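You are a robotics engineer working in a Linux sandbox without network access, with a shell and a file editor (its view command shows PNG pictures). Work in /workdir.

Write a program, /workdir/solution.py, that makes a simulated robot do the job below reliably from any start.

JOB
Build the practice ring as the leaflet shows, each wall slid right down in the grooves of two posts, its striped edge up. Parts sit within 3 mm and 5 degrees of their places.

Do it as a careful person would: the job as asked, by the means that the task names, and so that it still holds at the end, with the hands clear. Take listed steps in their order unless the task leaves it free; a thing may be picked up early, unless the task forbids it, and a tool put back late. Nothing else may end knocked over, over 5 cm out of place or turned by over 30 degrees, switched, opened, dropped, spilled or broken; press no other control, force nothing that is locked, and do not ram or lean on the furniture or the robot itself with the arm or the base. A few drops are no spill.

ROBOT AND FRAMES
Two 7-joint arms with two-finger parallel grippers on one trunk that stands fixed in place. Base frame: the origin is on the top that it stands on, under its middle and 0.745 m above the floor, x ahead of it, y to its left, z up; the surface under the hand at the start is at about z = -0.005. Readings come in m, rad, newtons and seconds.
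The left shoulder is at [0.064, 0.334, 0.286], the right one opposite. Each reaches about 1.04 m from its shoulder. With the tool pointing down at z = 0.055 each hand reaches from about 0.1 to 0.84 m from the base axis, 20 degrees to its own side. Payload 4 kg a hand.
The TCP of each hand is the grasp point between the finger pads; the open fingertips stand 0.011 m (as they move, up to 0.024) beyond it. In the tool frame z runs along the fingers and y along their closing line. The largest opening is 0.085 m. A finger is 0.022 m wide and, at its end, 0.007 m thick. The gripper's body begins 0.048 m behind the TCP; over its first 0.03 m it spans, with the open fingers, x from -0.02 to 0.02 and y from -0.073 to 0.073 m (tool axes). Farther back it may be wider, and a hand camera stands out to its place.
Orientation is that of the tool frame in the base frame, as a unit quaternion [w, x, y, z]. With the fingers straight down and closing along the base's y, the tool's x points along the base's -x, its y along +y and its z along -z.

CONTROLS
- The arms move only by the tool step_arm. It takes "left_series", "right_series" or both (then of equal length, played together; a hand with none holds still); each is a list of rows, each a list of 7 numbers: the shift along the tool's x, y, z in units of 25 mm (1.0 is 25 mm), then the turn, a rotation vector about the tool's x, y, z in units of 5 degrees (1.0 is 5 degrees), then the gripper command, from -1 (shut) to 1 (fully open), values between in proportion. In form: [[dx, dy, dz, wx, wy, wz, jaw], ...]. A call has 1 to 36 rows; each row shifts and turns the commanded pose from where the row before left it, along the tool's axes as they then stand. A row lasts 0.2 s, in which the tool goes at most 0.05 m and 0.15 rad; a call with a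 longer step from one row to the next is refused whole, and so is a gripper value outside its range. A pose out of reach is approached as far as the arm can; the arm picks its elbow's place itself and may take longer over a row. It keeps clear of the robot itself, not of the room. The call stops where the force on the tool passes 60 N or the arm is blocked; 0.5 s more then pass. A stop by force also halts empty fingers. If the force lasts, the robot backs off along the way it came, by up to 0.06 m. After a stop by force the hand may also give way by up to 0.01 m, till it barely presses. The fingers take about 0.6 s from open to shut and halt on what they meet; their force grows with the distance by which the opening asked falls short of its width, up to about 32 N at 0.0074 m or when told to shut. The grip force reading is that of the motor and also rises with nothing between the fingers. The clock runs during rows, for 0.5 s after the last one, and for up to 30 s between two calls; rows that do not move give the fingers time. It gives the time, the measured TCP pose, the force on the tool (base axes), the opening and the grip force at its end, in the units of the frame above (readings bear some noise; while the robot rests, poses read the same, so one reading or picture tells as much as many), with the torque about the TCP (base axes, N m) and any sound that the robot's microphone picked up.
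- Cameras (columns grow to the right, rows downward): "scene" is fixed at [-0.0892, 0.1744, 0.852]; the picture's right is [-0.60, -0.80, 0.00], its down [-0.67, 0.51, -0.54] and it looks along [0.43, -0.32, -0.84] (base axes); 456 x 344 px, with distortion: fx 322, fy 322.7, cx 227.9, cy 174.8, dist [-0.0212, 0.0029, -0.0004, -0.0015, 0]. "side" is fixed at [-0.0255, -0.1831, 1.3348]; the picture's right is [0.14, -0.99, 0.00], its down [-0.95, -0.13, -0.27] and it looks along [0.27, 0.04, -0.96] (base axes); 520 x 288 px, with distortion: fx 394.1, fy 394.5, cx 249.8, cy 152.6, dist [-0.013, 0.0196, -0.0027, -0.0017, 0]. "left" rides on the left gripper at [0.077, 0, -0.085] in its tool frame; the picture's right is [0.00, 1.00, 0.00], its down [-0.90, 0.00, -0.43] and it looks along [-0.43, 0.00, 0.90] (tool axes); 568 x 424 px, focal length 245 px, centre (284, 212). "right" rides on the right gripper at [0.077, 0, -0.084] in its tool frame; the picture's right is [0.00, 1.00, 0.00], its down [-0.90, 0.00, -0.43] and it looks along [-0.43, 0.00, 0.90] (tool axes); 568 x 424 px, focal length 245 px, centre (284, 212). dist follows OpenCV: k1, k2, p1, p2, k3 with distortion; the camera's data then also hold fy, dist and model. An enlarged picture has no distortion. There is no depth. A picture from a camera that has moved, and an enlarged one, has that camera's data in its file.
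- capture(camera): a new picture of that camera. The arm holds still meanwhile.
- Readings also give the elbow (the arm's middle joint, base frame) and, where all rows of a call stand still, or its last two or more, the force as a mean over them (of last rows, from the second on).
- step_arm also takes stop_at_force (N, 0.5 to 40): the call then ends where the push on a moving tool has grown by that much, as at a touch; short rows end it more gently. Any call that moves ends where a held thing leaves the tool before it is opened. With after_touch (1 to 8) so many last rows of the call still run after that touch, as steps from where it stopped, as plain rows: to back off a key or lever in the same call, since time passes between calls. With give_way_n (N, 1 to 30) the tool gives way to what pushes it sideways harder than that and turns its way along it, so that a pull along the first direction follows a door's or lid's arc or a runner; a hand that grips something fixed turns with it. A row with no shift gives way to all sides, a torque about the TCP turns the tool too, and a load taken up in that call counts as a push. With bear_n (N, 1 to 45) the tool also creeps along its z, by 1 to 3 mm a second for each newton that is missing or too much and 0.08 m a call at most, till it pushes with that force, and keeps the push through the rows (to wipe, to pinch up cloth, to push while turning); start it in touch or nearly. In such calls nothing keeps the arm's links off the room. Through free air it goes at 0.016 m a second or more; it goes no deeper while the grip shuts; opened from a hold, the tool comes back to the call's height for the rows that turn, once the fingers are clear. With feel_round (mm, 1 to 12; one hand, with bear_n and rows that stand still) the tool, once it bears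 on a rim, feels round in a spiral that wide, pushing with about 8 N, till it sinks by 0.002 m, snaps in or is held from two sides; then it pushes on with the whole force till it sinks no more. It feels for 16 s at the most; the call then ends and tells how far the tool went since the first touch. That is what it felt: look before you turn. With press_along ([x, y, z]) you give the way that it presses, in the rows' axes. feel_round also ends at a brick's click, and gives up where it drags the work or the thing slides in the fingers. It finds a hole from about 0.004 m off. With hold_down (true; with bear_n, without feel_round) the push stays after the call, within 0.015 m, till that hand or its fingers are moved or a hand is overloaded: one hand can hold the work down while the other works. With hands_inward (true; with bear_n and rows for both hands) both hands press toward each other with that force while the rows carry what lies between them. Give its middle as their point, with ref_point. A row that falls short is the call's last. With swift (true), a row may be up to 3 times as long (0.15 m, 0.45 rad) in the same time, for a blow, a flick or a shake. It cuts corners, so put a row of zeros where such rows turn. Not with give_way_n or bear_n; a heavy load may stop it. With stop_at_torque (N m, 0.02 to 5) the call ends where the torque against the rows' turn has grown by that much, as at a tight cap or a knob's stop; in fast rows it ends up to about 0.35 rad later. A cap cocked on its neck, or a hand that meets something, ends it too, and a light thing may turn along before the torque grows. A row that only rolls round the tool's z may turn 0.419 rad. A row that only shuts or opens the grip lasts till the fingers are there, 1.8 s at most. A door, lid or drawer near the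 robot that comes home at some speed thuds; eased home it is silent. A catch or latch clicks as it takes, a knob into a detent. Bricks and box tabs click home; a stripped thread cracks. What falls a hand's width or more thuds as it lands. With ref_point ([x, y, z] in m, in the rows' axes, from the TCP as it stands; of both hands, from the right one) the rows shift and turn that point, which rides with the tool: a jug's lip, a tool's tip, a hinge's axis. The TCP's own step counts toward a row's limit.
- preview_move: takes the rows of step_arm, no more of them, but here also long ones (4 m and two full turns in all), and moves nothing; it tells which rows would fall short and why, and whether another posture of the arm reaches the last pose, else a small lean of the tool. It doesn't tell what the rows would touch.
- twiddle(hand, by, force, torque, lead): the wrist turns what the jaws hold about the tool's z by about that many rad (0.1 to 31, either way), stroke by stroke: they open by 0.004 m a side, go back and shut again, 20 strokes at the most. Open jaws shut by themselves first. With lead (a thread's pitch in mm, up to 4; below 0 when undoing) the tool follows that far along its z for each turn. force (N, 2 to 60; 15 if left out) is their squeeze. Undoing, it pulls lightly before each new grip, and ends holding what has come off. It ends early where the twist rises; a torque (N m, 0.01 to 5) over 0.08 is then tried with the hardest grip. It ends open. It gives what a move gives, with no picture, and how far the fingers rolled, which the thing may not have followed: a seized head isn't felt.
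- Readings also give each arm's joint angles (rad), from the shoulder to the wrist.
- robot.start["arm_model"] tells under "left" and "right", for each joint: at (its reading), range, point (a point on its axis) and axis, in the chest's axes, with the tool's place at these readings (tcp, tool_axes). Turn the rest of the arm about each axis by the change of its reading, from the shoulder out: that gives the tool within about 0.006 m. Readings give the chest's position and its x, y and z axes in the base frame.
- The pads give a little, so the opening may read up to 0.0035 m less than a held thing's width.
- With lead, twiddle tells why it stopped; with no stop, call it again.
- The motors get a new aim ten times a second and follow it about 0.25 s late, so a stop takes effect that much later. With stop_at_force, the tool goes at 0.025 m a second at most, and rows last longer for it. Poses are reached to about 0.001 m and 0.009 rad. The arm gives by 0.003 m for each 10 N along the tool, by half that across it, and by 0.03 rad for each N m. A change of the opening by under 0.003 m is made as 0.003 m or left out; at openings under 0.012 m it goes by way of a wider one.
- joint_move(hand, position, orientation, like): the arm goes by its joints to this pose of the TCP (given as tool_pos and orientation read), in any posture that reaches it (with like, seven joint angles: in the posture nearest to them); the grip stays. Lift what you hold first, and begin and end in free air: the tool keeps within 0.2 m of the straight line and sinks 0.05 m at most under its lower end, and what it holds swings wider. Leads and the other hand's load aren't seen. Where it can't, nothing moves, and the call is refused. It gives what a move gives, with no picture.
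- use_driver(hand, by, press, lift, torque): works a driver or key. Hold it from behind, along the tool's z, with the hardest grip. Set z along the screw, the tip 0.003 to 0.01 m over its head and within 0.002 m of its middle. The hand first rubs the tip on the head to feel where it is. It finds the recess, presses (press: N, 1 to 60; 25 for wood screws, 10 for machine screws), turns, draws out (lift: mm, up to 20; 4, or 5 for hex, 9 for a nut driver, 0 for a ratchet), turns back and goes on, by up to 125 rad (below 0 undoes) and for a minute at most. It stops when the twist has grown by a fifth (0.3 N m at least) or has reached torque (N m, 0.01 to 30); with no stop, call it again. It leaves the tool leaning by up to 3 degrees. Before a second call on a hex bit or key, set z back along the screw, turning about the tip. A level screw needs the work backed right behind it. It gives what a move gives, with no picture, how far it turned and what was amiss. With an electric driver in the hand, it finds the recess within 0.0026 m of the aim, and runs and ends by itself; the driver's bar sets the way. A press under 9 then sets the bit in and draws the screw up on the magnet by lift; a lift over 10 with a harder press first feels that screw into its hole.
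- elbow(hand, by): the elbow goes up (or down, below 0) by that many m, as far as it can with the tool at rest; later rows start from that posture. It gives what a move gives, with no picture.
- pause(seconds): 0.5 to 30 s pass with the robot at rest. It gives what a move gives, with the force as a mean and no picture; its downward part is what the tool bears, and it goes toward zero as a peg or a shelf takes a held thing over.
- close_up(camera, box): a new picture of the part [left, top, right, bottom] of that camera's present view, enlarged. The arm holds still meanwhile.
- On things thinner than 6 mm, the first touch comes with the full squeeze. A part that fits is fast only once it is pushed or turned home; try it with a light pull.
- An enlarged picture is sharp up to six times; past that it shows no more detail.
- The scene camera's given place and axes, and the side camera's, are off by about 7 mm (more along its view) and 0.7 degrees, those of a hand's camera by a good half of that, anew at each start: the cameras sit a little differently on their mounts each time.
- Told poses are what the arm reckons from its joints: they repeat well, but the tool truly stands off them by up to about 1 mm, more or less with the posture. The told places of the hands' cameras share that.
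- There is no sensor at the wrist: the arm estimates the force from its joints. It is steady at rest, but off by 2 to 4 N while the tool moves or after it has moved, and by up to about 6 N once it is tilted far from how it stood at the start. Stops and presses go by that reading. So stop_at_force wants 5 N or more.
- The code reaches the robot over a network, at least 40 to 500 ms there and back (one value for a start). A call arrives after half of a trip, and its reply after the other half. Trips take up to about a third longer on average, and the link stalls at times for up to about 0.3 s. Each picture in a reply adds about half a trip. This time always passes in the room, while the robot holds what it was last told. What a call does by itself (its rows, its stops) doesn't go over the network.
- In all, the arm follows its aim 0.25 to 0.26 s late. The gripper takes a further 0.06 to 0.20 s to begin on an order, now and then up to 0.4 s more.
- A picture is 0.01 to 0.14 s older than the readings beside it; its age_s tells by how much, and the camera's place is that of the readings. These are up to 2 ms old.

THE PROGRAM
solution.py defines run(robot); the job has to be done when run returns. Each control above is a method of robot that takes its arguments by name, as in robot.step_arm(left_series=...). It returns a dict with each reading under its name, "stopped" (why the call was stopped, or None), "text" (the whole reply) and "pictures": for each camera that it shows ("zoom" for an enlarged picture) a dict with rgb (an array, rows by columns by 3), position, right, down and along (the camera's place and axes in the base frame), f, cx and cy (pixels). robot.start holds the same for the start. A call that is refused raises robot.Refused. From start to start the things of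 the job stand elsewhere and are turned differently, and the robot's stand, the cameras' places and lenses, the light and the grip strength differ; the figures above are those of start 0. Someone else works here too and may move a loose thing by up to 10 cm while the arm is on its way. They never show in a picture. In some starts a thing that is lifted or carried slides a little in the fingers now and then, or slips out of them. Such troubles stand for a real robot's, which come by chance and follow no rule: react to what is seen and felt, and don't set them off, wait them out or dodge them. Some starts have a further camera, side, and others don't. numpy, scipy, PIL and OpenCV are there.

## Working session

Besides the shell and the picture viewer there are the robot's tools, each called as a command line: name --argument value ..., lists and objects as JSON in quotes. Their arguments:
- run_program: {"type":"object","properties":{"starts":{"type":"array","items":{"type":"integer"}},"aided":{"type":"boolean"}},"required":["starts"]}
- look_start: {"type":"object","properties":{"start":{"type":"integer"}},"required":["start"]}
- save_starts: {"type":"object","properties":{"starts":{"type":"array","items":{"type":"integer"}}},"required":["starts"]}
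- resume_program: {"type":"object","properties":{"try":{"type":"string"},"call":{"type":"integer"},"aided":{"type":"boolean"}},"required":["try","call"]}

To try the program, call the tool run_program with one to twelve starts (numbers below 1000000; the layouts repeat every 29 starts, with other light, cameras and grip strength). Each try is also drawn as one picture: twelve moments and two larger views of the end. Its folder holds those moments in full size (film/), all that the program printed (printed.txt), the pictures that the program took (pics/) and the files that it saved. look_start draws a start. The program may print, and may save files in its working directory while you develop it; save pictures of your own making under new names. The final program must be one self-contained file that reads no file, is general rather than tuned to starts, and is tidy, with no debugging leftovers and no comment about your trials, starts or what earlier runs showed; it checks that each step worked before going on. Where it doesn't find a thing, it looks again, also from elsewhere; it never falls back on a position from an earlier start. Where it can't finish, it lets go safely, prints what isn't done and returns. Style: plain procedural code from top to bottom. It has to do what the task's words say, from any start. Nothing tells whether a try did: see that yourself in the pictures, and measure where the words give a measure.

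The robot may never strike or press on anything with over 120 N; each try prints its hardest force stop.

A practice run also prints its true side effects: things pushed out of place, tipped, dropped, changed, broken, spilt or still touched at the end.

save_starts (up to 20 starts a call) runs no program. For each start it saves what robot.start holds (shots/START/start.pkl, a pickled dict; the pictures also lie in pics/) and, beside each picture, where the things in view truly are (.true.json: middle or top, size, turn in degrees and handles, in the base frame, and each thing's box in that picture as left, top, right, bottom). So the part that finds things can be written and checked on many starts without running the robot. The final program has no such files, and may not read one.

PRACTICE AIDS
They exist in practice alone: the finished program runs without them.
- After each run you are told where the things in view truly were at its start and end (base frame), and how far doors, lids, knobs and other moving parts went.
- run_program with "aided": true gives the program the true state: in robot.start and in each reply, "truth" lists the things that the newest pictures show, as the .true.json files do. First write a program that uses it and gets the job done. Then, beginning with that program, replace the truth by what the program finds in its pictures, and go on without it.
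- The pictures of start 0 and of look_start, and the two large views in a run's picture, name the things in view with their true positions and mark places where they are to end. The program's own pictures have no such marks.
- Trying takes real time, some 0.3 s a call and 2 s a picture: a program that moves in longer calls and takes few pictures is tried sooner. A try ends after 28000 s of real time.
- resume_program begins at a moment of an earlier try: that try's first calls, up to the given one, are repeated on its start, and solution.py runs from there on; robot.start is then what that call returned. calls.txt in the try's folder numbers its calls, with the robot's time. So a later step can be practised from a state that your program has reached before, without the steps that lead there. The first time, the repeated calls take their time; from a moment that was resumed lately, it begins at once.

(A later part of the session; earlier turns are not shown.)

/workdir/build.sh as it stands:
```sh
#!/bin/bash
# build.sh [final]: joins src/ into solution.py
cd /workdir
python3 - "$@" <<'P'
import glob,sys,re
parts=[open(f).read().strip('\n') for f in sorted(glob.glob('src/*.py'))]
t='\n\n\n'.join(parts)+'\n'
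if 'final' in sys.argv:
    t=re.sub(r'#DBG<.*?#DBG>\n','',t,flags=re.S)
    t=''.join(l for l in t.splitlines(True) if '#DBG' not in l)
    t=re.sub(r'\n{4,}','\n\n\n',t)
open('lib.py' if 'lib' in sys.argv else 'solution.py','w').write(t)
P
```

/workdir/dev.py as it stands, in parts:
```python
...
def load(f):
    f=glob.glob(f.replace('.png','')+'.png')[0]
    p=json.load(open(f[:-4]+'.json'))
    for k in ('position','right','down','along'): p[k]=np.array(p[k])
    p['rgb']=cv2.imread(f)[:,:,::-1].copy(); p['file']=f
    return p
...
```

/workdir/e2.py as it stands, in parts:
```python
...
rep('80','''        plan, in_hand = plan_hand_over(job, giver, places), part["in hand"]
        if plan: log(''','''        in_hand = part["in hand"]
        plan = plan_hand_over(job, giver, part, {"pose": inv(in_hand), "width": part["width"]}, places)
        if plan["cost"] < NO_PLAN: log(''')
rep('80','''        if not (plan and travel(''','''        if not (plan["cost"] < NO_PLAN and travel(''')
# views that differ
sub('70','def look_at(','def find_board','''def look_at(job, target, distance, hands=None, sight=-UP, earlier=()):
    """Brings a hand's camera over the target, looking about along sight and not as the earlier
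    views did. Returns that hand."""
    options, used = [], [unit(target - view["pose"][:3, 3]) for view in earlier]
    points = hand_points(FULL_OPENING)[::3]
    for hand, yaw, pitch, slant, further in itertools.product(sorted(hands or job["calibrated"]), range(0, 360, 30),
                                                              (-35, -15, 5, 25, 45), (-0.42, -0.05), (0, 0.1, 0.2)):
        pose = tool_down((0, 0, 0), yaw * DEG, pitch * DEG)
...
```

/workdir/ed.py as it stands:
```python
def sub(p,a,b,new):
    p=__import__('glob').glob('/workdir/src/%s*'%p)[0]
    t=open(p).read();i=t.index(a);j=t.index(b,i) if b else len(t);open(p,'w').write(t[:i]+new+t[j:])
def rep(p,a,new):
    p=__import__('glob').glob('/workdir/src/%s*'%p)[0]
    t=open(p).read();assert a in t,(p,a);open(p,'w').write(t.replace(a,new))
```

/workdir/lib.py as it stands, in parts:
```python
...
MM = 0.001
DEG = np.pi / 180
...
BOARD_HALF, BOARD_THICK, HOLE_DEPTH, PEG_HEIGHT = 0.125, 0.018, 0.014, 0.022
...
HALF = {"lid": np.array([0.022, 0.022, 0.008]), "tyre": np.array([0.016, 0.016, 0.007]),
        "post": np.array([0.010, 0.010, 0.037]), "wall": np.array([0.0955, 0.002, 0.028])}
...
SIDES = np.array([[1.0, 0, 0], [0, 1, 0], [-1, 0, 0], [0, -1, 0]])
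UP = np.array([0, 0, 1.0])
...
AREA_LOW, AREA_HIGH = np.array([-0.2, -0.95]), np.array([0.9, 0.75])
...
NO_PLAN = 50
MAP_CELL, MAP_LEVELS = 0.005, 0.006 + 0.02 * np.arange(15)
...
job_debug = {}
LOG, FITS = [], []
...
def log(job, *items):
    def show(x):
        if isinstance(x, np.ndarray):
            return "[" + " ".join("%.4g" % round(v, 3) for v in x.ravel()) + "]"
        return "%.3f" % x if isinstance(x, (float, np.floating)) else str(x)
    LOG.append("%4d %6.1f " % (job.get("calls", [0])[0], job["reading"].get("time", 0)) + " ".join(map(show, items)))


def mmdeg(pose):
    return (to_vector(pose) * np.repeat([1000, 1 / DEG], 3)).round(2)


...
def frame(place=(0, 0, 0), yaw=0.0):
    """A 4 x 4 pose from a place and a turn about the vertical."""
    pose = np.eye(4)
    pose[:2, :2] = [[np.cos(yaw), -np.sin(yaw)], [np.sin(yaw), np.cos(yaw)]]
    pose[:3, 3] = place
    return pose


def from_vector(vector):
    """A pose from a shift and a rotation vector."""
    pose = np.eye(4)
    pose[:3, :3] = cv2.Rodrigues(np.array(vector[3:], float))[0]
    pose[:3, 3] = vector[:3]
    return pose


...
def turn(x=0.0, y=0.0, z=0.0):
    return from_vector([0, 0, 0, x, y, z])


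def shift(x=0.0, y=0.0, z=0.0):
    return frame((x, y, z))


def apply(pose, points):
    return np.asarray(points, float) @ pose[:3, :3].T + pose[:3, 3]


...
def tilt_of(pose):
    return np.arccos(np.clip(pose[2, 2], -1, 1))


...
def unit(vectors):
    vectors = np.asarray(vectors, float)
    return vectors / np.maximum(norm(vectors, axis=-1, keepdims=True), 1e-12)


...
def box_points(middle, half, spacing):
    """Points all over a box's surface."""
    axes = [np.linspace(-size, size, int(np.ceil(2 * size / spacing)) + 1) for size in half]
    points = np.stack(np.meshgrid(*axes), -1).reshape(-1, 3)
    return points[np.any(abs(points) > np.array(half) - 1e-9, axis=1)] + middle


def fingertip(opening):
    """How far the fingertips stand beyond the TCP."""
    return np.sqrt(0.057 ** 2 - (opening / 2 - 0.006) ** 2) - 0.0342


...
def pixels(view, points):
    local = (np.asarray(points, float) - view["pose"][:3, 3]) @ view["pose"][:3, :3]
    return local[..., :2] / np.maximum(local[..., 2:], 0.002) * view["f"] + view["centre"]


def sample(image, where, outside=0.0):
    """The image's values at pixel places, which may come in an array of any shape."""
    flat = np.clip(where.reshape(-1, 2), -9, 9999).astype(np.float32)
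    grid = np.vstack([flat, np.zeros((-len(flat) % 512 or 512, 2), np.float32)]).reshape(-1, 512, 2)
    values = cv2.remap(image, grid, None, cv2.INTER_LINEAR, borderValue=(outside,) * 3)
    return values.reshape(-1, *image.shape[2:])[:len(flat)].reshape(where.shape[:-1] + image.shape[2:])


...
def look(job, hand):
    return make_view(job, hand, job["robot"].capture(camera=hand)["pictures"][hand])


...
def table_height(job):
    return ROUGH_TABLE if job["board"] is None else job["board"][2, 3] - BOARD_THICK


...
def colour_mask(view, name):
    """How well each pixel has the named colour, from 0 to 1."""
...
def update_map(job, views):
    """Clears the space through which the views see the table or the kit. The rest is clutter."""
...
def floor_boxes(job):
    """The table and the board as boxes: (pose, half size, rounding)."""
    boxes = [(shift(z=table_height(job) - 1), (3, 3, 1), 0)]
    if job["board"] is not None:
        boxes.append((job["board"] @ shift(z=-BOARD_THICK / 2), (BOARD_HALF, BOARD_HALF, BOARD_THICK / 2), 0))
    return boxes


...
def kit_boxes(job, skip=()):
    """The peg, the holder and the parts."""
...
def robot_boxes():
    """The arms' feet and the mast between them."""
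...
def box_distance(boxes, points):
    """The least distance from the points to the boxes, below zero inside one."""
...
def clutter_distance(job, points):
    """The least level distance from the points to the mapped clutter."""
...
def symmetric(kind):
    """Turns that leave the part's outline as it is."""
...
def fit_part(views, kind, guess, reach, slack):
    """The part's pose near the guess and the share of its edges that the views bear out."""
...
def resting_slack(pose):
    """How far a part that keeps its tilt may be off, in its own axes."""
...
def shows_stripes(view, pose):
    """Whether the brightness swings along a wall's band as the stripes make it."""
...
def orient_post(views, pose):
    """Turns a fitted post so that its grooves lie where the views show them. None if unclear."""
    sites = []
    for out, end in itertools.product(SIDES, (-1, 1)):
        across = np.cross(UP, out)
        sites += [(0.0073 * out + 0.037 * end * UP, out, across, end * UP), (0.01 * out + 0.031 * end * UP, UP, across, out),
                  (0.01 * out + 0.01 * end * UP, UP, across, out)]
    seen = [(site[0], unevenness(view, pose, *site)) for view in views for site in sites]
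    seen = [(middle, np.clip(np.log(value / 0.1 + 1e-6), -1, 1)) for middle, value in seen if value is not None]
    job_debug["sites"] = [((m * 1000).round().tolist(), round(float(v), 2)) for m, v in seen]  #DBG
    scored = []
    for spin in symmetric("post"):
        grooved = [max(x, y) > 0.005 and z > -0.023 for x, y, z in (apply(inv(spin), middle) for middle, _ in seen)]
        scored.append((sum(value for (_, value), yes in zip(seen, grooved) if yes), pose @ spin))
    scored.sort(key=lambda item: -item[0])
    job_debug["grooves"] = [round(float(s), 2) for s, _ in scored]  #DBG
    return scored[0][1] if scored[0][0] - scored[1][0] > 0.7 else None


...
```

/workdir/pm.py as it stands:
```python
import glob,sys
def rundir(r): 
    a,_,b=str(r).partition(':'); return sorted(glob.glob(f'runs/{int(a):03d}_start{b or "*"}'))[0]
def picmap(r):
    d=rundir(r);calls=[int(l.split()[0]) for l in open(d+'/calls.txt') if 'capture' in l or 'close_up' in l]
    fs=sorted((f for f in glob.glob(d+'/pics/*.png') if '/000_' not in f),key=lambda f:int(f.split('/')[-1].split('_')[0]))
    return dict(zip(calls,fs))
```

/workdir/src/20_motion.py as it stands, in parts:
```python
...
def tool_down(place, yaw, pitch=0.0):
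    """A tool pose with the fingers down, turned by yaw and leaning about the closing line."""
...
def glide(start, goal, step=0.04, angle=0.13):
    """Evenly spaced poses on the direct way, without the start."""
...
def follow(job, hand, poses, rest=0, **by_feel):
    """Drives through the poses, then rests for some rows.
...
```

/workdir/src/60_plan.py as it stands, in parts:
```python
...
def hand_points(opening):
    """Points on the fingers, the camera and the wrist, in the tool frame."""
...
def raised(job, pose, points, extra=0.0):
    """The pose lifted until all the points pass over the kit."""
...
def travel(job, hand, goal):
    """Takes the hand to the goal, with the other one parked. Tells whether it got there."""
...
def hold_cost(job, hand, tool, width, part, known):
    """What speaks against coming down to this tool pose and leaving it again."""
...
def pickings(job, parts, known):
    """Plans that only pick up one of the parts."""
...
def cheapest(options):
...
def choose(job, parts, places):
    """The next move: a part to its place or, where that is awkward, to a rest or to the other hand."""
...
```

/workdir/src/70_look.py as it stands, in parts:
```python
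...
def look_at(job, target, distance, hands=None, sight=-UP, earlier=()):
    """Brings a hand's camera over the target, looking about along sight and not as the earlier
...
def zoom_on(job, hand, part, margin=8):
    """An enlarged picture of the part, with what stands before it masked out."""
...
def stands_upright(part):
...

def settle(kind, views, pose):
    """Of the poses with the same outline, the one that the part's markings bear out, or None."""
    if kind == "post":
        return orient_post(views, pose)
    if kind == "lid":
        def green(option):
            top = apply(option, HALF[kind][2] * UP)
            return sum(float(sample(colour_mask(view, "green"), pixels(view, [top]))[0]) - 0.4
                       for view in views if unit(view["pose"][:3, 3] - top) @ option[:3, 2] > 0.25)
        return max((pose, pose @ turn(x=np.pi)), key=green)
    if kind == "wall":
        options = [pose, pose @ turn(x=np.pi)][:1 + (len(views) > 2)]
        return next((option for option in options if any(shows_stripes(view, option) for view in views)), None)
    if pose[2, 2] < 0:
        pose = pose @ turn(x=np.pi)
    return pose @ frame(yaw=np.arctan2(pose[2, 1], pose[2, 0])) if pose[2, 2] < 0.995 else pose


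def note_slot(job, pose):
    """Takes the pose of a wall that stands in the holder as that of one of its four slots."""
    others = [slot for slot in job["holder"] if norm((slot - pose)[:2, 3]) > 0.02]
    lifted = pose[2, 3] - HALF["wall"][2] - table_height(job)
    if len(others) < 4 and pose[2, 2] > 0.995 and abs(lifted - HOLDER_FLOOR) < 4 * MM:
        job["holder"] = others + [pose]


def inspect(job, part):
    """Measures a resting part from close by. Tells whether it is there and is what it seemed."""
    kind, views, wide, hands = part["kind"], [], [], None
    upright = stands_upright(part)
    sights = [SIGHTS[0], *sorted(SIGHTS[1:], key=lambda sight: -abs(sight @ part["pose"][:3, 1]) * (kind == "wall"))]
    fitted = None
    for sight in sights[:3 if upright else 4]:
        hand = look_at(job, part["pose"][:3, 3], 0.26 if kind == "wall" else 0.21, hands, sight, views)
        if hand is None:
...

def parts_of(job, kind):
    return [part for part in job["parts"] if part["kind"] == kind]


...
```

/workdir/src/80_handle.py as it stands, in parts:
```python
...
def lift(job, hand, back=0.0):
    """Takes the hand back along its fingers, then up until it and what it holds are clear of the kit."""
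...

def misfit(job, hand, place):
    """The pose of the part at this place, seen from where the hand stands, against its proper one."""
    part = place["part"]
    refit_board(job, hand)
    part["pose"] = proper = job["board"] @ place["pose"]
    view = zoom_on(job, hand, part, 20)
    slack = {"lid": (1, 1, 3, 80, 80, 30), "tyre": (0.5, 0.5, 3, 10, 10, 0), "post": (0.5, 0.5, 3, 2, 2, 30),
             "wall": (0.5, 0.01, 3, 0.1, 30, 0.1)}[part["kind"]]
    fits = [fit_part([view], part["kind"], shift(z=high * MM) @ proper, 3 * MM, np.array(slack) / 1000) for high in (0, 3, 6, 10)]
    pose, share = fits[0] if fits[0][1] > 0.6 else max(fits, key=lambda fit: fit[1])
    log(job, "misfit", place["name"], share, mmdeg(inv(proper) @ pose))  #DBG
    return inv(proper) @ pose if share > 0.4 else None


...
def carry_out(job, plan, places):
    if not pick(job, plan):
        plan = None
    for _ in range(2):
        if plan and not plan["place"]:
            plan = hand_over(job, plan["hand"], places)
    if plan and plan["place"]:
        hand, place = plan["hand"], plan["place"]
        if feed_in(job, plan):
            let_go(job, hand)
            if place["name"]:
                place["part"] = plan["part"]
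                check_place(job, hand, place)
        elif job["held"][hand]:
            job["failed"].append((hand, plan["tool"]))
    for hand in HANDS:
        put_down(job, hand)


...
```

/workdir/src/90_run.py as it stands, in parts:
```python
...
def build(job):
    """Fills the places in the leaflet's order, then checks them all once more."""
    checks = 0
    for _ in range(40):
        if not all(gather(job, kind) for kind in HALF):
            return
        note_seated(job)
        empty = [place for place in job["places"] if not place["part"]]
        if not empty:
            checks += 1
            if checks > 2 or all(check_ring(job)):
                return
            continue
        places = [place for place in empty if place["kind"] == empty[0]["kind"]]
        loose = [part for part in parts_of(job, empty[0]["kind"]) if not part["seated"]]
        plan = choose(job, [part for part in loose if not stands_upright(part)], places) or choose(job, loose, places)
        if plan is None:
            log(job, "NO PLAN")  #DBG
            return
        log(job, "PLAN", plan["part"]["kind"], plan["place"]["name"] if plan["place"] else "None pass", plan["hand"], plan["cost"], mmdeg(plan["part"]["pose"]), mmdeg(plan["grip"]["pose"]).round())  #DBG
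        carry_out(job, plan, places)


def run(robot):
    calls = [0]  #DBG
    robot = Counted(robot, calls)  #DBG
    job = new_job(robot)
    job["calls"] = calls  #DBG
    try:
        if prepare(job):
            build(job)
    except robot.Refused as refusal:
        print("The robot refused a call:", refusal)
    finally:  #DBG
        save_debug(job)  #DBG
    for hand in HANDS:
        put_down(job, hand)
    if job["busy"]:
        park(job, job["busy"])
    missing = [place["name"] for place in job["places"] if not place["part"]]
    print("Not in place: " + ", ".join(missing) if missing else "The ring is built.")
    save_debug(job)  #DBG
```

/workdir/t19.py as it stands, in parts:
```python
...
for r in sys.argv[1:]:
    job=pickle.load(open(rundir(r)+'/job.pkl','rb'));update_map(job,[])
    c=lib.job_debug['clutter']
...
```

```bash
cd /workdir && cat > e3.py <<'E'
from ed import *
sub('70','def inspect(job, part):','def parts_of','''def fit_resting(views, part):
    """The pose of a resting part and the share of its edges that the views bear out."""
    kind, upright = part["kind"], stands_upright(part)
    if kind == "wall":
        guesses = [part["pose"] @ shift(x=along * MM) for along in (0, -9, 9, -18, 18, -27, 27)]
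    else:
        guesses = [part["pose"] @ frame(yaw=yaw * DEG) for yaw in range(0, 90, 18)]
    if kind == "lid" and not upright:
        guesses = [settle(kind, views, guess)[0] for guess in guesses]
    slack = resting_slack(part["pose"]) if upright else np.repeat([5 * MM, 0.2], 3)
    return max((fit_part(views, kind, guess, 6 * MM, slack) for guess in guesses), key=lambda fit: fit[1])


def inspect(job, part):
    """Measures a resting part from close by. Tells whether it is there and is what it seemed."""
    kind, views, wide, hands = part["kind"], [], [], None
    x, y = part["pose"][:2, 1 if kind == "wall" else 2]
    found, sure = None, False
    for sight in [-UP, *unit(0.68 * apply(frame(yaw=np.arctan2(y, x)), SIDES) - UP)]:
        hand = look_at(job, part["pose"][:3, 3], 0.26 if kind == "wall" else 0.21, hands, sight, views)
        if hand is None:
            continue
        hands = [hand]
        views.append(zoom_on(job, hand, part, 20))
        wide.append(look(job, hand))
        update_map(job, wide[-1:])
        if stands_upright(part) or len(views) > 1:
            pose, share = fit_resting(views, part)
            log(job, "inspect", kind, hand, len(views), share, mmdeg(pose))  #DBG
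            found, sure = settle(kind, views, pose) if share > (0.75 if len(views) == 1 else 0.6) else (None, False)
            if (sure or share < 0.35) and (stands_upright(part) or len(views) > 2):
                break
    if not (sure or kind == "post" and found is not None):
        return False
    part.update(pose=found, sure=sure, measured=True, real=True)
    if kind == "wall":
        note_slot(job, found)
    update_map(job, wide)
    return True


''')
sub('70','def settle(','def note_slot','''def settle(kind, views, pose):
    """Of the poses with the same outline, the one that fits the part's markings, and whether it is clear."""
    if kind == "post":
        return orient_post(views, pose)
    options = (pose, pose @ turn(x=np.pi))
    if kind == "lid":
        def green(option):
            top = apply(option, HALF[kind][2] * UP)
            return sum(float(sample(colour_mask(view, "green"), pixels(view, [top]))[0]) - 0.4
                       for view in views if unit(view["pose"][:3, 3] - top) @ option[:3, 2] > 0.25)
        return max(options, key=green), True
    if kind == "wall":
        striped = [option for option in options[:1 + (len(views) > 2)] if any(shows_stripes(view, option) for view in views)]
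        return (striped + [pose])[0], bool(striped)
    pose = max(options, key=lambda option: option[2, 2])
    return pose @ frame(yaw=np.arctan2(pose[2, 1], pose[2, 0]) * (pose[2, 2] < 0.995)), True


''')
rep('55','''"""Turns a fitted post so that its grooves lie where the views show them. None if unclear."""''','''"""Turns a fitted post so that its grooves lie where the views show them. Also tells if that is clear."""''')
rep('55','return scored[0][1] if scored[0][0] - scored[1][0] > 0.7 else None','return scored[0][1], scored[0][0] - scored[1][0] > 0.7')
rep('80','''            if place["name"]:
                place["part"] = plan["part"]''','''            if place["name"] and plan["part"]["sure"]:
                place["part"] = plan["part"]''')
rep('80','''def misfit(job''','''def drag(job, part):
    """Sets the shut fingertips on a part that can't be gripped and draws it toward more room."""
    half, up, known = HALF[part["kind"]], part["pose"][2, :3], {}
    points = apply(part["pose"], box_points(0, half, 0.01))
    around = kit_boxes(job, [part]) + robot_boxes()
    if points[:, 2].min() < table_height(job) + BOARD_THICK / 2:
        around += floor_boxes(job)[1:]

    def room(way):
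        return sum(min(0.03, box_distance(around, moved), clutter_distance(job, moved))
                   for moved in np.linspace(points, points + way, 4)[1:])

    way = max((0.045 * frame(yaw=yaw * DEG)[:3, 0] for yaw in range(0, 360, 20)), key=room)
    options = []
    for hand, along, yaw, pitch in itertools.product(sorted(job["calibrated"]), (0, -0.6, 0.6), range(0, 360, 30), (0, -25, 25, 45)):
        inner = along * half * np.eye(3)[half.argmax()]
        top = apply(part["pose"], inner) + np.min((half - np.sign(up) * inner) / (abs(up) + 1e-9)) * UP
        tool = tool_down(top + 0.008 * UP, yaw * DEG, pitch * DEG) @ shift(z=-fingertip(0))
        cost = abs(along) + sum(hold_cost(job, hand, pose, 0, part, known) for pose in (tool, shift(*way) @ tool))
        options.append({"cost": cost, "hand": hand, "tool": tool})
    plan, part["measured"] = cheapest(options), False
    hand, tool = plan["hand"], plan["tool"]
    log(job, "DROP drag", part["kind"], hand, plan["cost"], way, mmdeg(part["pose"]))  #DBG
    job["opening"][hand] = 0
    if plan["cost"] < NO_PLAN and travel(job, hand, raised(job, tool, hand_points(0))):
        follow(job, hand, glide(job["aim"][hand], shift(z=-0.011) @ tool, 3 * MM), stop_at_force=7)
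        follow(job, hand, glide(job["aim"][hand], shift(*way) @ job["aim"][hand], 3 * MM), bear_n=7, stop_at_force=20)
        lift(job, hand)
    job["failed"].append((hand, tool))


def misfit(job''')
sub('90','''        if plan is None:
''','''def run(robot)''','''        if plan:
            log(job, "PLAN", plan["part"]["kind"], plan["place"]["name"] if plan["place"] else "None pass", plan["hand"], plan["cost"], mmdeg(plan["part"]["pose"]), mmdeg(plan["grip"]["pose"]).round())  #DBG
            carry_out(job, plan, places)
        elif drags < 4:
            drags += 1
            drag(job, min(loose, key=stands_upright))
        else:
            log(job, "NO PLAN")  #DBG
            return


''')
rep('90','    checks = 0\n','    checks = drags = 0\n')
E
python3 e3.py && ./build.sh && ./build.sh lib && cat > t20.py <<'E'
from dev import *
from pm import *
import pickle,time
job=pickle.load(open(rundir('016:24')+'/job.pkl','rb'));update_map(job,[])
pose=from_vector(np.array([47.03,269.6,3.64,-120.3,14.13,120.5])*np.repeat([MM,DEG],3))
job['busy']='right'
for sp in symmetric('post'):
    p=pose@sp
    if max(p[2,0],p[2,1])>0.5 or min(p[1,0],p[1,1])<-0.5: continue
    part=dict(kind='post',pose=p,real=True,measured=True,seated=False)
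    job['parts'].append(part)
    c=((p[:2,3]-AREA_LOW)/MAP_CELL).astype(int)
    places=[q for q in job['places'] if q['kind']=='post' and not q['part']]
    t=time.time();P=pickings(job,[part],{});pl=choose(job,[part],places);print(len(P),time.time()-t,pl and (pl['cost'],pl['hand'],pl['place'] and pl['place']['name'],pl['grip']['width'],tilt_of(p@pl['grip']['pose'])/DEG))
    job['parts'].pop()
print(lib.job_debug['clutter'][c[0]-12:c[0]+13,c[1]-8:c[1]+10])
E
python3 t20.py
```

```text
0 0.3861970901489258 None
0 0.3745098114013672 None
[[ 0  0  0  0  0  0  0  0  0  0  0  0  0  0  0  0  0  0]
 [ 0  0  0  0  0  0  0  0  0  0  0  0  0  0  0  0  0  0]
 [ 0  0  0  0  0  0  0  0  0  0  0  0  0  0  0  0  0  0]
 [ 0  0  0  0  0  0  0  0  0  0  0  0  0  0  0  0  0  0]
 [ 0  0  0  0  0  0  0  0  0  0  0  0  0  0  0  0  0  0]
 [ 0  0  0  0  0  0  0  0  0  0  0  0  0  0  0  0  0  0]
 [ 0  0  0  0  0  0  0  0  0  0  0  0  1  1  1  5 15 15]
 [ 0  0  0  0  0  0  0  0  0  0  0  0  1  1  1 15 15 15]
 [ 0  0  0  0  0  0  0  0  0  0  0  0  1  1  4 15 15 15]
 [ 0  0  0  0  0  0  0  0  0  0  0  0  2  2 15 15 15 15]
 [ 0  0  0  0  0  0  0  0  0  0  0  0  2  5 15 15 15 15]
 [ 0  0  0  0  0  0  0  0  0  0  0  0  2 15 15 15 15 15]
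 [ 0  0  0  0  0  0  0  0  0  0  0  0  3 15 15 15 15 15]
 [ 0  0  0  0  0  0  0  0  0  0  0  0  5 15 15 15 15 15]
 [ 0  0  0  0  0  0  0  0  0  0  0  0 15 15 15 15 15 15]
 [ 0  0  0  0  0  0  0  0  0  0  0  0 15 15 15 15 15 15]
 [ 0  0  0  0  0  0  0  0  0  0  0  0 15 15 15 15 15 15]
 [ 0  0  0  0  0  0  0  0  0  0  0  0  3 15 15 15 15 15]
 [ 0  0  0  0  0  0  0  0  0  0  0  0  1 15 15 15 15 15]
 [ 0  0  0  0  0  0  0  0  0  0  0  0  1 15 15 15 15 15]
 [ 0  0  0  0  0  0  0  0  0  0  0  0  1  1 15 15 15 15]
 [ 0  0  0  0  0  0  0  0  0  0  0  0  1  1 15 15 15 15]
 [ 0  0  0  0  0  0  0  0  0  0  0  0  1  1  2  3 15 15]
 [ 0  0  0  0  0  0  0  0  0  0  0  0  1  1  1  2  2 15]
 [ 0  0  0  0  0  0  0  0  0  0  0  0  1  1  1  1  1  1]]
```

```bash
cd /workdir && python3 - <<'E'
import pickle,glob,numpy as np
np.set_printoptions(suppress=True,precision=4,linewidth=160)
for f in sorted(glob.glob('shots/*/start.pkl'))[:7]:
    s=pickle.load(open(f,'rb'));m=s['arm_model']
    J=lambda h:m[h]['joints'] if isinstance(m[h],dict) and 'joints' in m[h] else m[h]
    print(f,np.array(s['chest position']),[np.array(J(h)[k]['point']) for h in ('left','right') for k in (0,1)])
E
cat >> t20.py <<'E'
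lib.travel=lambda *a:False
job['parts'].append(part);drag(job,part);print(lib.LOG[-1],mmdeg(job['failed'][-1][1]))
E
python3 t20.py | tail -1
```

```text
 936 1569.6 DROP drag post right 8.814 [-0.008 -0.044 0] [47.03 269.6 3.64 10.17 89.66 -10.51] [  76.6   250.77   37.51  -69.18 -119.82  -28.65]Traceback (most recent call last):
  File "<stdin>", line 6, in <module>
KeyError: 0
```

```bash
cd /workdir && python3 - <<'E'
import pickle,glob,numpy as np
np.set_printoptions(suppress=True,precision=4,linewidth=160)
for i,f in enumerate(sorted(glob.glob('shots/*/start.pkl'))[:9]):
    s=pickle.load(open(f,'rb'));m=s['arm_model']
    if i==0: print(m['left'].keys())
    print(f,np.array(s['chest position']),*[np.array(m[h]['point'][k]) for h in ('left','right') for k in (1,)])
E
```

```text
dict_keys(['at', 'range', 'point', 'axis', 'slides', 'tcp', 'tool_axes'])
shots/0/start.pkl [ 0.     -0.      0.2858] [0.0637 0.3339 0.    ] [ 0.0613 -0.3352  0.    ]
shots/1/start.pkl [ 0.0001 -0.      0.2859] [0.0605 0.3354 0.    ] [ 0.0565 -0.334   0.    ]
shots/10/start.pkl [-0.0001 -0.0003  0.2857] [0.0611 0.3353 0.    ] [ 0.0648 -0.3277  0.    ]
shots/11/start.pkl [ 0.0001 -0.      0.2858] [0.0608 0.3353 0.    ] [ 0.0619 -0.335   0.    ]
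shots/12/start.pkl [-0.0002 -0.      0.286 ] [0.0634 0.3342 0.    ] [ 0.0578 -0.3349  0.    ]
shots/13/start.pkl [-0.0001 -0.0001  0.2858] [0.0636 0.334  0.    ] [ 0.0597 -0.3354  0.    ]
shots/14/start.pkl [ 0.     -0.0002  0.2859] [0.0626 0.3347 0.    ] [ 0.0616 -0.3351  0.    ]
shots/15/start.pkl [-0.     -0.0001  0.2859] [0.0637 0.3339 0.    ] [ 0.0645 -0.333   0.    ]
shots/16/start.pkl [-0.      0.      0.2858] [0.0628 0.3346 0.    ] [ 0.061  -0.3353  0.    ]
```

run_program --starts '[13,15,20,24,26,27,28]'

```text
start 13: the program ran to its end; ended at 1176 s after 569 calls; force stops 0; side effects: none; picture: runs/017_start13/film.png
truly, at the start (base frame, m): practice ring board middle [0.335, -0.132, 0.018], turned -106.0 degrees; corner post middle [0.162, 0.05, 0.035], turned -127.0 degrees; ring wall middle [0.281, -0.348, 0.038], turned 17.0 degrees; corner post middle [0.372, 0.2, 0.035], turned -146.0 degrees; ring wall middle [0.291, -0.382, 0.038], turned 17.0 degrees; corner post middle [0.197, 0.009, 0.035], turned -94.0 degrees; ring wall middle [0.302, -0.416, 0.038], turned 17.0 degrees; corner post middle [0.293, 0.154, 0.035], turned -58.0 degrees; ring wall middle [0.313, -0.451, 0.038], turned 17.0 degrees; pit lid middle [0.407, 0.099, 0.006], turned -157.0 degrees; small yellow tyre middle [0.495, 0.109, 0.005], turned 163.0 degrees; leaflet middle [0.591, -0.197, 0.131], turned -103.0 degrees; wall holder middle [0.297, -0.399, 0.011], turned -73.0 degrees; steel thumb nut middle [0.456, 0.214, 0.005], turned 78.0 degrees
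truly, at the end (base frame, m): practice ring board middle [0.335, -0.132, 0.018], turned -106.0 degrees; corner post middle [0.211, -0.201, 0.039], turned -16.0 degrees; ring wall middle [0.362, -0.036, 0.044], turned 164.0 degrees; corner post middle [0.266, -0.008, 0.039], turned -106.0 degrees; ring wall middle [0.431, -0.159, 0.044], turned -106.0 degrees; corner post middle [0.404, -0.255, 0.039], turned 74.0 degrees; ring wall middle [0.239, -0.105, 0.044], turned 74.0 degrees; corner post middle [0.459, -0.063, 0.039], turned 164.0 degrees; ring wall middle [0.307, -0.228, 0.044], turned -16.0 degrees; pit lid middle [0.388, -0.146, 0.01], turned 74.0 degrees; small yellow tyre middle [0.352, -0.074, 0.023], turned 147.0 degrees
The ring is built.

start 15: the program ran to its end; ended at 931 s after 555 calls; force stops 0; side effects: none; picture: runs/017_start15/film.png
truly, at the start (base frame, m): practice ring board middle [0.322, 0.021, 0.01], turned -92.0 degrees; corner post middle [0.139, 0.192, 0.027], turned 135.0 degrees; ring wall middle [0.29, -0.192, 0.03], turned 29.0 degrees; corner post middle [0.076, 0.184, 0.027], turned 5.0 degrees; ring wall middle [0.307, -0.224, 0.03], turned 29.0 degrees; corner post middle [0.148, 0.129, 0.027], turned 155.0 degrees; ring wall middle [0.325, -0.256, 0.03], turned 29.0 degrees; corner post middle [0.204, 0.259, 0.027], turned 44.0 degrees; ring wall middle [0.342, -0.287, 0.03], turned 29.0 degrees; pit lid middle [0.425, 0.208, -0.002], turned 161.0 degrees; small yellow tyre middle [0.29, 0.204, -0.003], turned 32.0 degrees; leaflet middle [0.574, 0.019, 0.123], turned -94.0 degrees; wall holder middle [0.316, -0.24, 0.003], turned -61.0 degrees
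truly, at the end (base frame, m): practice ring board middle [0.322, 0.021, 0.01], turned -92.0 degrees; corner post middle [0.224, 0.124, 0.031], turned -92.0 degrees; ring wall middle [0.422, 0.018, 0.036], turned 88.0 degrees; corner post middle [0.219, -0.076, 0.031], turned -2.0 degrees; ring wall middle [0.222, 0.024, 0.036], turned -92.0 degrees; corner post middle [0.419, -0.082, 0.031], turned 89.0 degrees; ring wall middle [0.325, 0.121, 0.036], turned -2.0 degrees; corner post middle [0.425, 0.118, 0.031], turned 179.0 degrees; ring wall middle [0.319, -0.079, 0.036], turned 178.0 degrees; pit lid middle [0.377, 0.019, 0.002], turned 179.0 degrees; small yellow tyre middle [0.324, 0.081, 0.015], turned -59.0 degrees
The ring is built.

start 20: the program ran to its end; ended at 892 s after 540 calls; force stops 0; side effects: none; picture: runs/017_start20/film.png
truly, at the start (base frame, m): practice ring board middle [0.241, -0.085, 0.017], turned 173.0 degrees; corner post middle [0.172, 0.159, 0.034], turned -64.0 degrees; ring wall middle [0.227, -0.276, 0.037], turned 2.0 degrees; corner post middle [0.236, 0.133, 0.034], turned -68.0 degrees; ring wall middle [0.228, -0.312, 0.037], turned 2.0 degrees; corner post middle [0.361, 0.097, 0.034], turned -150.0 degrees; ring wall middle [0.229, -0.348, 0.037], turned 2.0 degrees; corner post middle [0.432, 0.201, 0.034], turned 121.0 degrees; ring wall middle [0.23, -0.384, 0.037], turned 2.0 degrees; pit lid middle [0.444, 0.12, 0.005], turned -112.0 degrees; small yellow tyre middle [0.115, 0.137, 0.004], turned -97.0 degrees; leaflet middle [0.488, -0.2, 0.129], turned -97.0 degrees; wall holder middle [0.229, -0.33, 0.01], turned -88.0 degrees
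truly, at the end (base frame, m): practice ring board middle [0.241, -0.085, 0.017], turned 173.0 degrees; corner post middle [0.352, 0.003, 0.038], turned 173.0 degrees; ring wall middle [0.229, -0.185, 0.043], turned 173.0 degrees; corner post middle [0.329, -0.196, 0.038], turned 85.0 degrees; ring wall middle [0.142, -0.075, 0.043], turned -97.0 degrees; corner post middle [0.153, 0.025, 0.038], turned -97.0 degrees; ring wall middle [0.253, 0.014, 0.043], turned 174.0 degrees; corner post middle [0.13, -0.174, 0.038], turned -7.0 degrees; ring wall middle [0.34, -0.096, 0.043], turned 83.0 degrees; pit lid middle [0.235, -0.14, 0.009], turned 83.0 degrees; small yellow tyre middle [0.301, -0.092, 0.022], turned 165.0 degrees
The ring is built.

start 24: the program ran to its end; ended at 872 s after 528 calls; force stops 0; side effects: none; picture: runs/017_start24/film.png
truly, at the start (base frame, m): practice ring board middle [0.239, 0.101, 0.014], turned -177.0 degrees; corner post middle [0.219, 0.361, 0.031], turned -25.0 degrees; ring wall middle [0.367, -0.109, 0.034], turned -27.0 degrees; corner post middle [0.286, 0.398, 0.031], turned 113.0 degrees; ring wall middle [0.351, -0.141, 0.034], turned -27.0 degrees; corner post middle [0.263, 0.343, 0.031], turned 165.0 degrees; ring wall middle [0.335, -0.173, 0.034], turned -27.0 degrees; corner post middle [0.247, 0.274, 0.031], turned -154.0 degrees; ring wall middle [0.319, -0.206, 0.034], turned -27.0 degrees; pit lid middle [0.379, 0.308, 0.002], turned -58.0 degrees; small yellow tyre middle [0.426, 0.216, 0.001], turned -114.0 degrees; leaflet middle [0.609, 0.09, 0.127], turned -92.0 degrees; wall holder middle [0.343, -0.157, 0.007], turned -117.0 degrees; steel thumb nut middle [0.4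, 0.446, 0.001], turned 88.0 degrees; white gear middle [0.336, 0.477, 0.002], turned -92.0 degrees; steel thumb nut middle [0.402, 0.501, 0.001], turned 88.0 degrees
truly, at the end (base frame, m): practice ring board middle [0.239, 0.101, 0.014], turned -177.0 degrees; corner post middle [0.134, 0.195, 0.035], turned -86.0 degrees; ring wall middle [0.339, 0.107, 0.04], turned 93.0 degrees; corner post middle [0.345, 0.007, 0.035], turned 93.0 degrees; ring wall middle [0.246, 0.001, 0.04], turned -176.0 degrees; corner post middle [0.333, 0.207, 0.035], turned -176.0 degrees; ring wall middle [0.233, 0.201, 0.04], turned 3.0 degrees; corner post middle [0.145, -0.005, 0.035], turned 3.0 degrees; ring wall middle [0.14, 0.095, 0.04], turned 93.0 degrees; pit lid middle [0.243, 0.046, 0.006], turned -177.0 degrees; small yellow tyre middle [0.3, 0.104, 0.019], turned 69.0 degrees
The ring is built.

start 26: the program ran to its end; ended at 871 s after 518 calls; force stops 0; side effects: none; picture: runs/017_start26/film.png
truly, at the start (base frame, m): practice ring board middle [0.359, 0.13, 0.017], turned -79.0 degrees; corner post middle [0.133, 0.266, 0.034], turned -60.0 degrees; ring wall middle [0.263, -0.088, 0.037], turned 38.0 degrees; corner post middle [0.158, 0.342, 0.034], turned -125.0 degrees; ring wall middle [0.285, -0.116, 0.037], turned 38.0 degrees; corner post middle [0.149, 0.21, 0.034], turned 158.0 degrees; ring wall middle [0.308, -0.144, 0.037], turned 38.0 degrees; corner post middle [0.237, 0.396, 0.034], turned 6.0 degrees; ring wall middle [0.33, -0.173, 0.037], turned 38.0 degrees; pit lid middle [0.378, 0.313, 0.005], turned -61.0 degrees; small yellow tyre middle [0.445, 0.425, 0.004], turned 167.0 degrees; leaflet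 middle [0.611, 0.175, 0.129], turned -81.0 degrees; wall holder middle [0.296, -0.13, 0.01], turned -52.0 degrees; steel thumb nut middle [0.338, 0.501, 0.004], turned 99.0 degrees
truly, at the end (base frame, m): practice ring board middle [0.36, 0.13, 0.017], turned -79.0 degrees; corner post middle [0.438, 0.249, 0.038], turned -169.0 degrees; ring wall middle [0.458, 0.151, 0.043], turned -79.0 degrees; corner post middle [0.478, 0.053, 0.038], turned 102.0 degrees; ring wall middle [0.379, 0.033, 0.043], turned 11.0 degrees; corner post middle [0.242, 0.208, 0.038], turned -79.0 degrees; ring wall middle [0.261, 0.11, 0.043], turned 101.0 degrees; corner post middle [0.281, 0.013, 0.038], turned 11.0 degrees; ring wall middle [0.34, 0.229, 0.043], turned -168.0 degrees; pit lid middle [0.414, 0.141, 0.009], turned -79.0 degrees; small yellow tyre middle [0.348, 0.189, 0.022], turned 119.0 degrees
The ring is built.

start 27: the program ran to its end; ended at 1537 s after 815 calls; force stops 0; side effects: none; picture: runs/017_start27/film.png
truly, at the start (base frame, m): practice ring board middle [0.308, 0.041, 0.013], turned -91.0 degrees; corner post middle [0.137, 0.129, 0.03], turned 8.0 degrees; ring wall middle [0.321, -0.167, 0.033], turned 18.0 degrees; corner post middle [0.062, 0.247, 0.03], turned 16.0 degrees; ring wall middle [0.332, -0.201, 0.033], turned 18.0 degrees; corner post middle [0.212, 0.227, 0.03], turned 21.0 degrees; ring wall middle [0.344, -0.235, 0.033], turned 18.0 degrees; corner post middle [0.273, 0.236, 0.03], turned 140.0 degrees; ring wall middle [0.355, -0.269, 0.033], turned 18.0 degrees; pit lid middle [0.365, 0.233, 0.001], turned -8.0 degrees; small yellow tyre middle [0.342, 0.316, 0.0], turned -80.0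 degrees; leaflet middle [0.568, 0.027, 0.126], turned -89.0 degrees; wall holder middle [0.338, -0.218, 0.006], turned -72.0 degrees; steel thumb nut middle [0.362, 0.414, 0.0], turned 94.0 degrees
truly, at the end (base frame, m): practice ring board middle [0.308, 0.041, 0.013], turned -91.0 degrees; corner post middle [0.41, 0.14, 0.034], turned 179.0 degrees; ring wall middle [0.31, 0.141, 0.039], turned 180.0 degrees; corner post middle [0.21, 0.142, 0.034], turned -91.0 degrees; ring wall middle [0.308, -0.059, 0.039], turned 180.0 degrees; corner post middle [0.208, -0.058, 0.034], turned -1.0 degrees; ring wall middle [0.409, 0.041, 0.039], turned 89.0 degrees; corner post middle [0.408, -0.06, 0.034], turned 89.0 degrees; ring wall middle [0.209, 0.042, 0.039], turned 89.0 degrees; pit lid middle [0.363, 0.04, 0.005], turned -91.0 degrees; small yellow tyre middle [0.309, 0.101, 0.018], turned 178.0 degrees
The ring is built.

start 28: the program ran to its end; ended at 859 s after 495 calls; force stops 0; side effects: none; picture: runs/017_start28/film.png
truly, at the start (base frame, m): practice ring board middle [0.294, -0.094, 0.016], turned 113.0 degrees; corner post middle [0.171, 0.057, 0.033], turned -118.0 degrees; ring wall middle [0.418, -0.273, 0.036], turned 21.0 degrees; corner post middle [0.075, 0.155, 0.033], turned 148.0 degrees; ring wall middle [0.431, -0.307, 0.036], turned 21.0 degrees; corner post middle [0.293, 0.088, 0.033], turned -172.0 degrees; ring wall middle [0.444, -0.34, 0.036], turned 21.0 degrees; corner post middle [0.214, 0.136, 0.033], turned 168.0 degrees; ring wall middle [0.457, -0.374, 0.036], turned 21.0 degrees; pit lid middle [0.348, 0.149, 0.004], turned -49.0 degrees; small yellow tyre middle [0.378, 0.235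, 0.003], turned 171.0 degrees; leaflet middle [0.605, -0.051, 0.129], turned -81.0 degrees; wall holder middle [0.437, -0.323, 0.009], turned -69.0 degrees
truly, at the end (base frame, m): practice ring board middle [0.294, -0.094, 0.016], turned 113.0 degrees; corner post middle [0.425, -0.146, 0.037], turned 114.0 degrees; ring wall middle [0.386, -0.054, 0.042], turned 113.0 degrees; corner post middle [0.347, 0.038, 0.037], turned -157.0 degrees; ring wall middle [0.203, -0.134, 0.042], turned -67.0 degrees; corner post middle [0.242, -0.226, 0.037], turned 24.0 degrees; ring wall middle [0.334, -0.186, 0.042], turned 23.0 degrees; corner post middle [0.163, -0.041, 0.037], turned -67.0 degrees; ring wall middle [0.255, -0.002, 0.042], turned 24.0 degrees; pit lid middle [0.243, -0.116, 0.008], turned 23.0 degrees; small yellow tyre middle [0.318, -0.149, 0.021], turned -76.0 degrees
The ring is built.
```

```bash
cd /workdir; rm -rf src_v2; cp -r src src_v2; sed -i 's/if w\[2\]==.misfit. and (/if w[2]=="misfit" and int(w[0])<last and (/; s/;n=0$/;n=0;last=max([0]+[int(l.split()[0]) for l in L if "bring" in l])+12/' rs.py; python3 rs.py 17 16
```

```text
== 13 The ring is built. | plans 10 calls 564
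== 15 The ring is built. | plans 11 calls 551
   175 LOST lid [0.322 0.02 0.104]
   298 held 0.940 [0.68 -0.05 -1.68 0.05 0.6 -0]
   350 held 1.000 [0.56 -0.18 -1.74 0 0.55 0.02]
== 20 The ring is built. | plans 10 calls 535
== 24 The ring is built. | plans 11 calls 524
   162 held 1.000 [0 0.14 -2.04 -0.27 0.07 -0.05]
   314 LOST post [0.218 0.361 0.12]
== 26 The ring is built. | plans 10 calls 514
== 27 The ring is built. | plans 15 calls 811
   217 LOST tyre [0.338 0.226 0.107]
   388 no way right [0.206 0.142 0.104] [1.526 0.665 0 1.73 -0.584 0.819 -1.186]
   388 no way right [0.294 -0.024 0.115] [1.227 0.416 0 2.207 -0.845 0.534 -1.163]
   388 no way right [0.294 -0.024 0.115] [1.227 0.416 0 2.207 -0.845 0.534 -1.163]
   388 no way right [0.295 -0.022 0.115] [1.214 0.565 0 1.893 -0.474 0.927 -0.799]
   388 no way right [0.295 -0.022 0.115] [1.214 0.565 0 1.893 -0.474 0.927 -0.799]
   404 PLAN post None right 5.372 [61.25 248.3 31.47 -0.06 -0.02 15.61] [-0 -3 26 -114 114 24]
   423 no way right [0.294 -0.024 0.103] [1.229 0.45 0 2.217 -0.903 0.509 -1.095]
   423 no way right [0.295 -0.022 0.115] [1.214 0.568 0 1.89 -0.473 0.93 -0.801]
   423 no way right [0.295 -0.022 0.115] [1.214 0.568 0 1.89 -0.473 0.93 -0.801]
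   423 no way right [0.299 -0.026 0.115] [0.578 0.516 0 2.003 0.591 0.803 0.918]
   423 no way right [0.299 -0.026 0.115] [0.578 0.516 0 2.003 0.591 0.803 0.918]
   482 PLAN post None right 5.422 [61.32 249.1 40.09 -0.11 -0.03 16.23] [-0 -3 26 -114 114 24]
   495 sight post 0.547 [-0.17 0.54 -0 0 -0 -0.14]
   580 PLAN post None left 7.983 [61.34 248.8 31.47 -0.02 0.01 15.93] [-0 -4 25 -107 107 35]
   639 held 0.950 [0.9 0.03 -1.02 -0.09 0.65 -0]
== 28 The ring is built. | plans 10 calls 490
```

```bash
cd /workdir && awk '$1>=360 && $1<=640' runs/017_start27/log.txt | grep -v "no way" | cut -c1-140 | cut -c1-5,13- | head -60; python3 m.py 017:27 4 0.5 384 386 388 400 421 423 490 495 d
```

```text
 360 held 0.880 [-0.06 -0.46 -0.41 0.31 -0.15 -0.03]
 365 held 0.900 [-0.01 -0.05 -0.04 0.11 0.06 0.03]
 366 board 1.000 [-0.62 0.03 0.54 -0.17 0.07 0.02]
 367 bring [100 100 40] off [-0.02 -0.29 0.46 -0.11 0 0.15] [-0.8 0.8 0.8 -0.03 -0.06 0.05]
 368 bring [100 100 33.5] off [-0.06 -0.34 -0.74 -0.11 0.12 0.14] [-1.2 -1.8 0.3 0.29 -0.03 0.09]
 369 bring [100 100 21] off [0.01 -0.35 1.96 -0.23 0 0.15] [-2 -0.8 4.5 0.13 -0.3 0.06]
 372 board 1.000 [0.06 0.07 -0.53 0.19 0.11 0.1]
 373 misfit post 3 0.828 [0.09 0.24 0.64 0.01 0.02 0.46]
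 373 PLAN post post 1 right 3.606 [61.42 245.8 31.13 -0.02 -0.01 15.56] [-0 -3 26 -114 114 24]
 380 sight post 1.000 [-0.06 -0.22 -0.13 -0 0.01 0.07]
 383 sight post 1.000 [0.26 0.02 0.03 -0 0 0.06]
 384 gripped 0.020 0.020 [-1 -0.6 2.8 0.17 -0.37 0.13]
 385 sight post 1.000 [0.22 0.03 0 -0 -0.07 0.04]
 386 held 0.860 [-0.07 0.19 -0.07 -0.18 -0.15 0.01]
 388 held 0.880 [-0.01 0.12 -0.03 -0.22 -0.04 -0.02]
 404 inspect post right 1 1.000 [61.25 248.3 31.47 -0.06 -0.02 15.61]
 404 PLAN post None right 5.372 [61.25 248.3 31.47 -0.06 -0.02 15.61] [-0 -3 26 -114 114 24]
 415 sight post 1.000 [-0.39 -0.74 -0.5 0.01 0 0.07]
 418 sight post 1.000 [-0.18 0.08 0.05 -0 0.01 -0.05]
 419 gripped 0.020 0.020 [-1.1 0.4 2.4 0.08 -0.59 0.11]
 420 sight post 1.000 [-0.16 0.03 0.41 -0.02 0.11 0.03]
 421 held 0.870 [-0.03 0.37 -0.09 -0.13 -0.1 -0.02]
 423 held 0.880 [0 0.03 -0.04 -0.22 -0.03 -0]
 425 short right the force on the tool changed by as much as was asked [4.49 0.16 8.19 -0.12 -0.07 -0.09]
 439 inspect post right 1 0.594 [63.44 248.3 40.37 -0.13 0.01 27.4]
 448 inspect post right 2 0.598 [61.4 248.9 40.51 -0.12 0.1 105.5]
 463 inspect post right 3 0.565 [61.31 249 40.53 -0.13 -0.01 16.18]
 469 inspect post right 4 0.559 [61.33 249 40.39 -0.12 0.1 106.1]
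 482 inspect post right 5 0.647 [61.32 249.1 40.09 -0.11 -0.03 16.23]
 482 PLAN post None right 5.422 [61.32 249.1 40.09 -0.11 -0.03 16.23] [-0 -3 26 -114 114 24]
 492 sight post 0.586 [0.84 -0.78 -0.22 0 0 -5.67]
 495 sight post 0.547 [-0.17 0.54 -0 0 -0 -0.14]
 508 inspect post right 1 0.594 [63.17 248.4 39.69 -0.11 -0 27.9]
 517 inspect post right 2 0.555 [61.31 248.8 39.76 -0.11 -0.02 15.51]
 532 inspect post right 3 0.565 [61.1 249.1 39.84 -0.11 -0.02 16.09]
 538 inspect post right 4 0.566 [61.13 249.1 39.69 -0.11 0.08 106]
 545 inspect post right 5 0.566 [60.91 249.2 39.59 -0.11 -0.01 16.64]
 569 noted post [62.34 248.6 31.26 0 0 0]
 580 inspect post right 1 0.914 [61.34 248.8 31.47 -0.02 0.01 15.93]
 580 PLAN post None left 7.983 [61.34 248.8 31.47 -0.02 0.01 15.93] [-0 -4 25 -107 107 35]
 592 sight post 1.000 [-0.02 0.4 -1.08 0 -0.02 0.18]
 595 sight post 0.984 [0.08 -0.21 -0.17 0 -0.01 -0.35]
 596 gripped 0.020 0.020 [0.2 -0.7 1.6 0.25 0.1 -0.13]
 597 sight post 1.000 [-0.23 -0.28 -0.16 -0.02 -0.25 0.06]
 598 held 0.760 [-0.02 0.14 -0.06 -0.16 0 0.02]
 600 held 0.800 [0.01 0.1 -0.02 -0.05 0.08 0.01]
 606 held 0.900 [-0.03 0.24 -0.13 -0.09 0.05 -0.01]
 607 board 1.000 [-0.19 0.43 -0.78 0.13 -0.05 -0]
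 608 bring [65 -10 36] off [0.22 -0.58 1.15 0.36 -0.09 0.13] [0.8 -0.9 3.5 0.32 0.33 0.08]
 617 inspect post left 1 1.000 [297.7 -24.38 48.93 0.14 -0.35 -90.15]
 617 PLAN post post 1 right 0.399 [297.7 -24.38 48.93 0.14 -0.35 -90.15] [0 0 27 0 180 0]
 633 sight post 1.000 [-0.18 -0.18 0.34 -0.08 0.01 0.32]
 636 sight post 1.000 [-0.03 -0.27 0.1 -0.07 0 -0.07]
 637 gripped 0.020 0.020 [-0.2 1.1 3 -0.1 -0.18 0.17]
 638 sight post 1.000 [0.39 -0.32 -0.09 -0.16 0.03 0.03]
 639 held 0.950 [0.9 0.03 -1.02 -0.09 0.65 -0]
```

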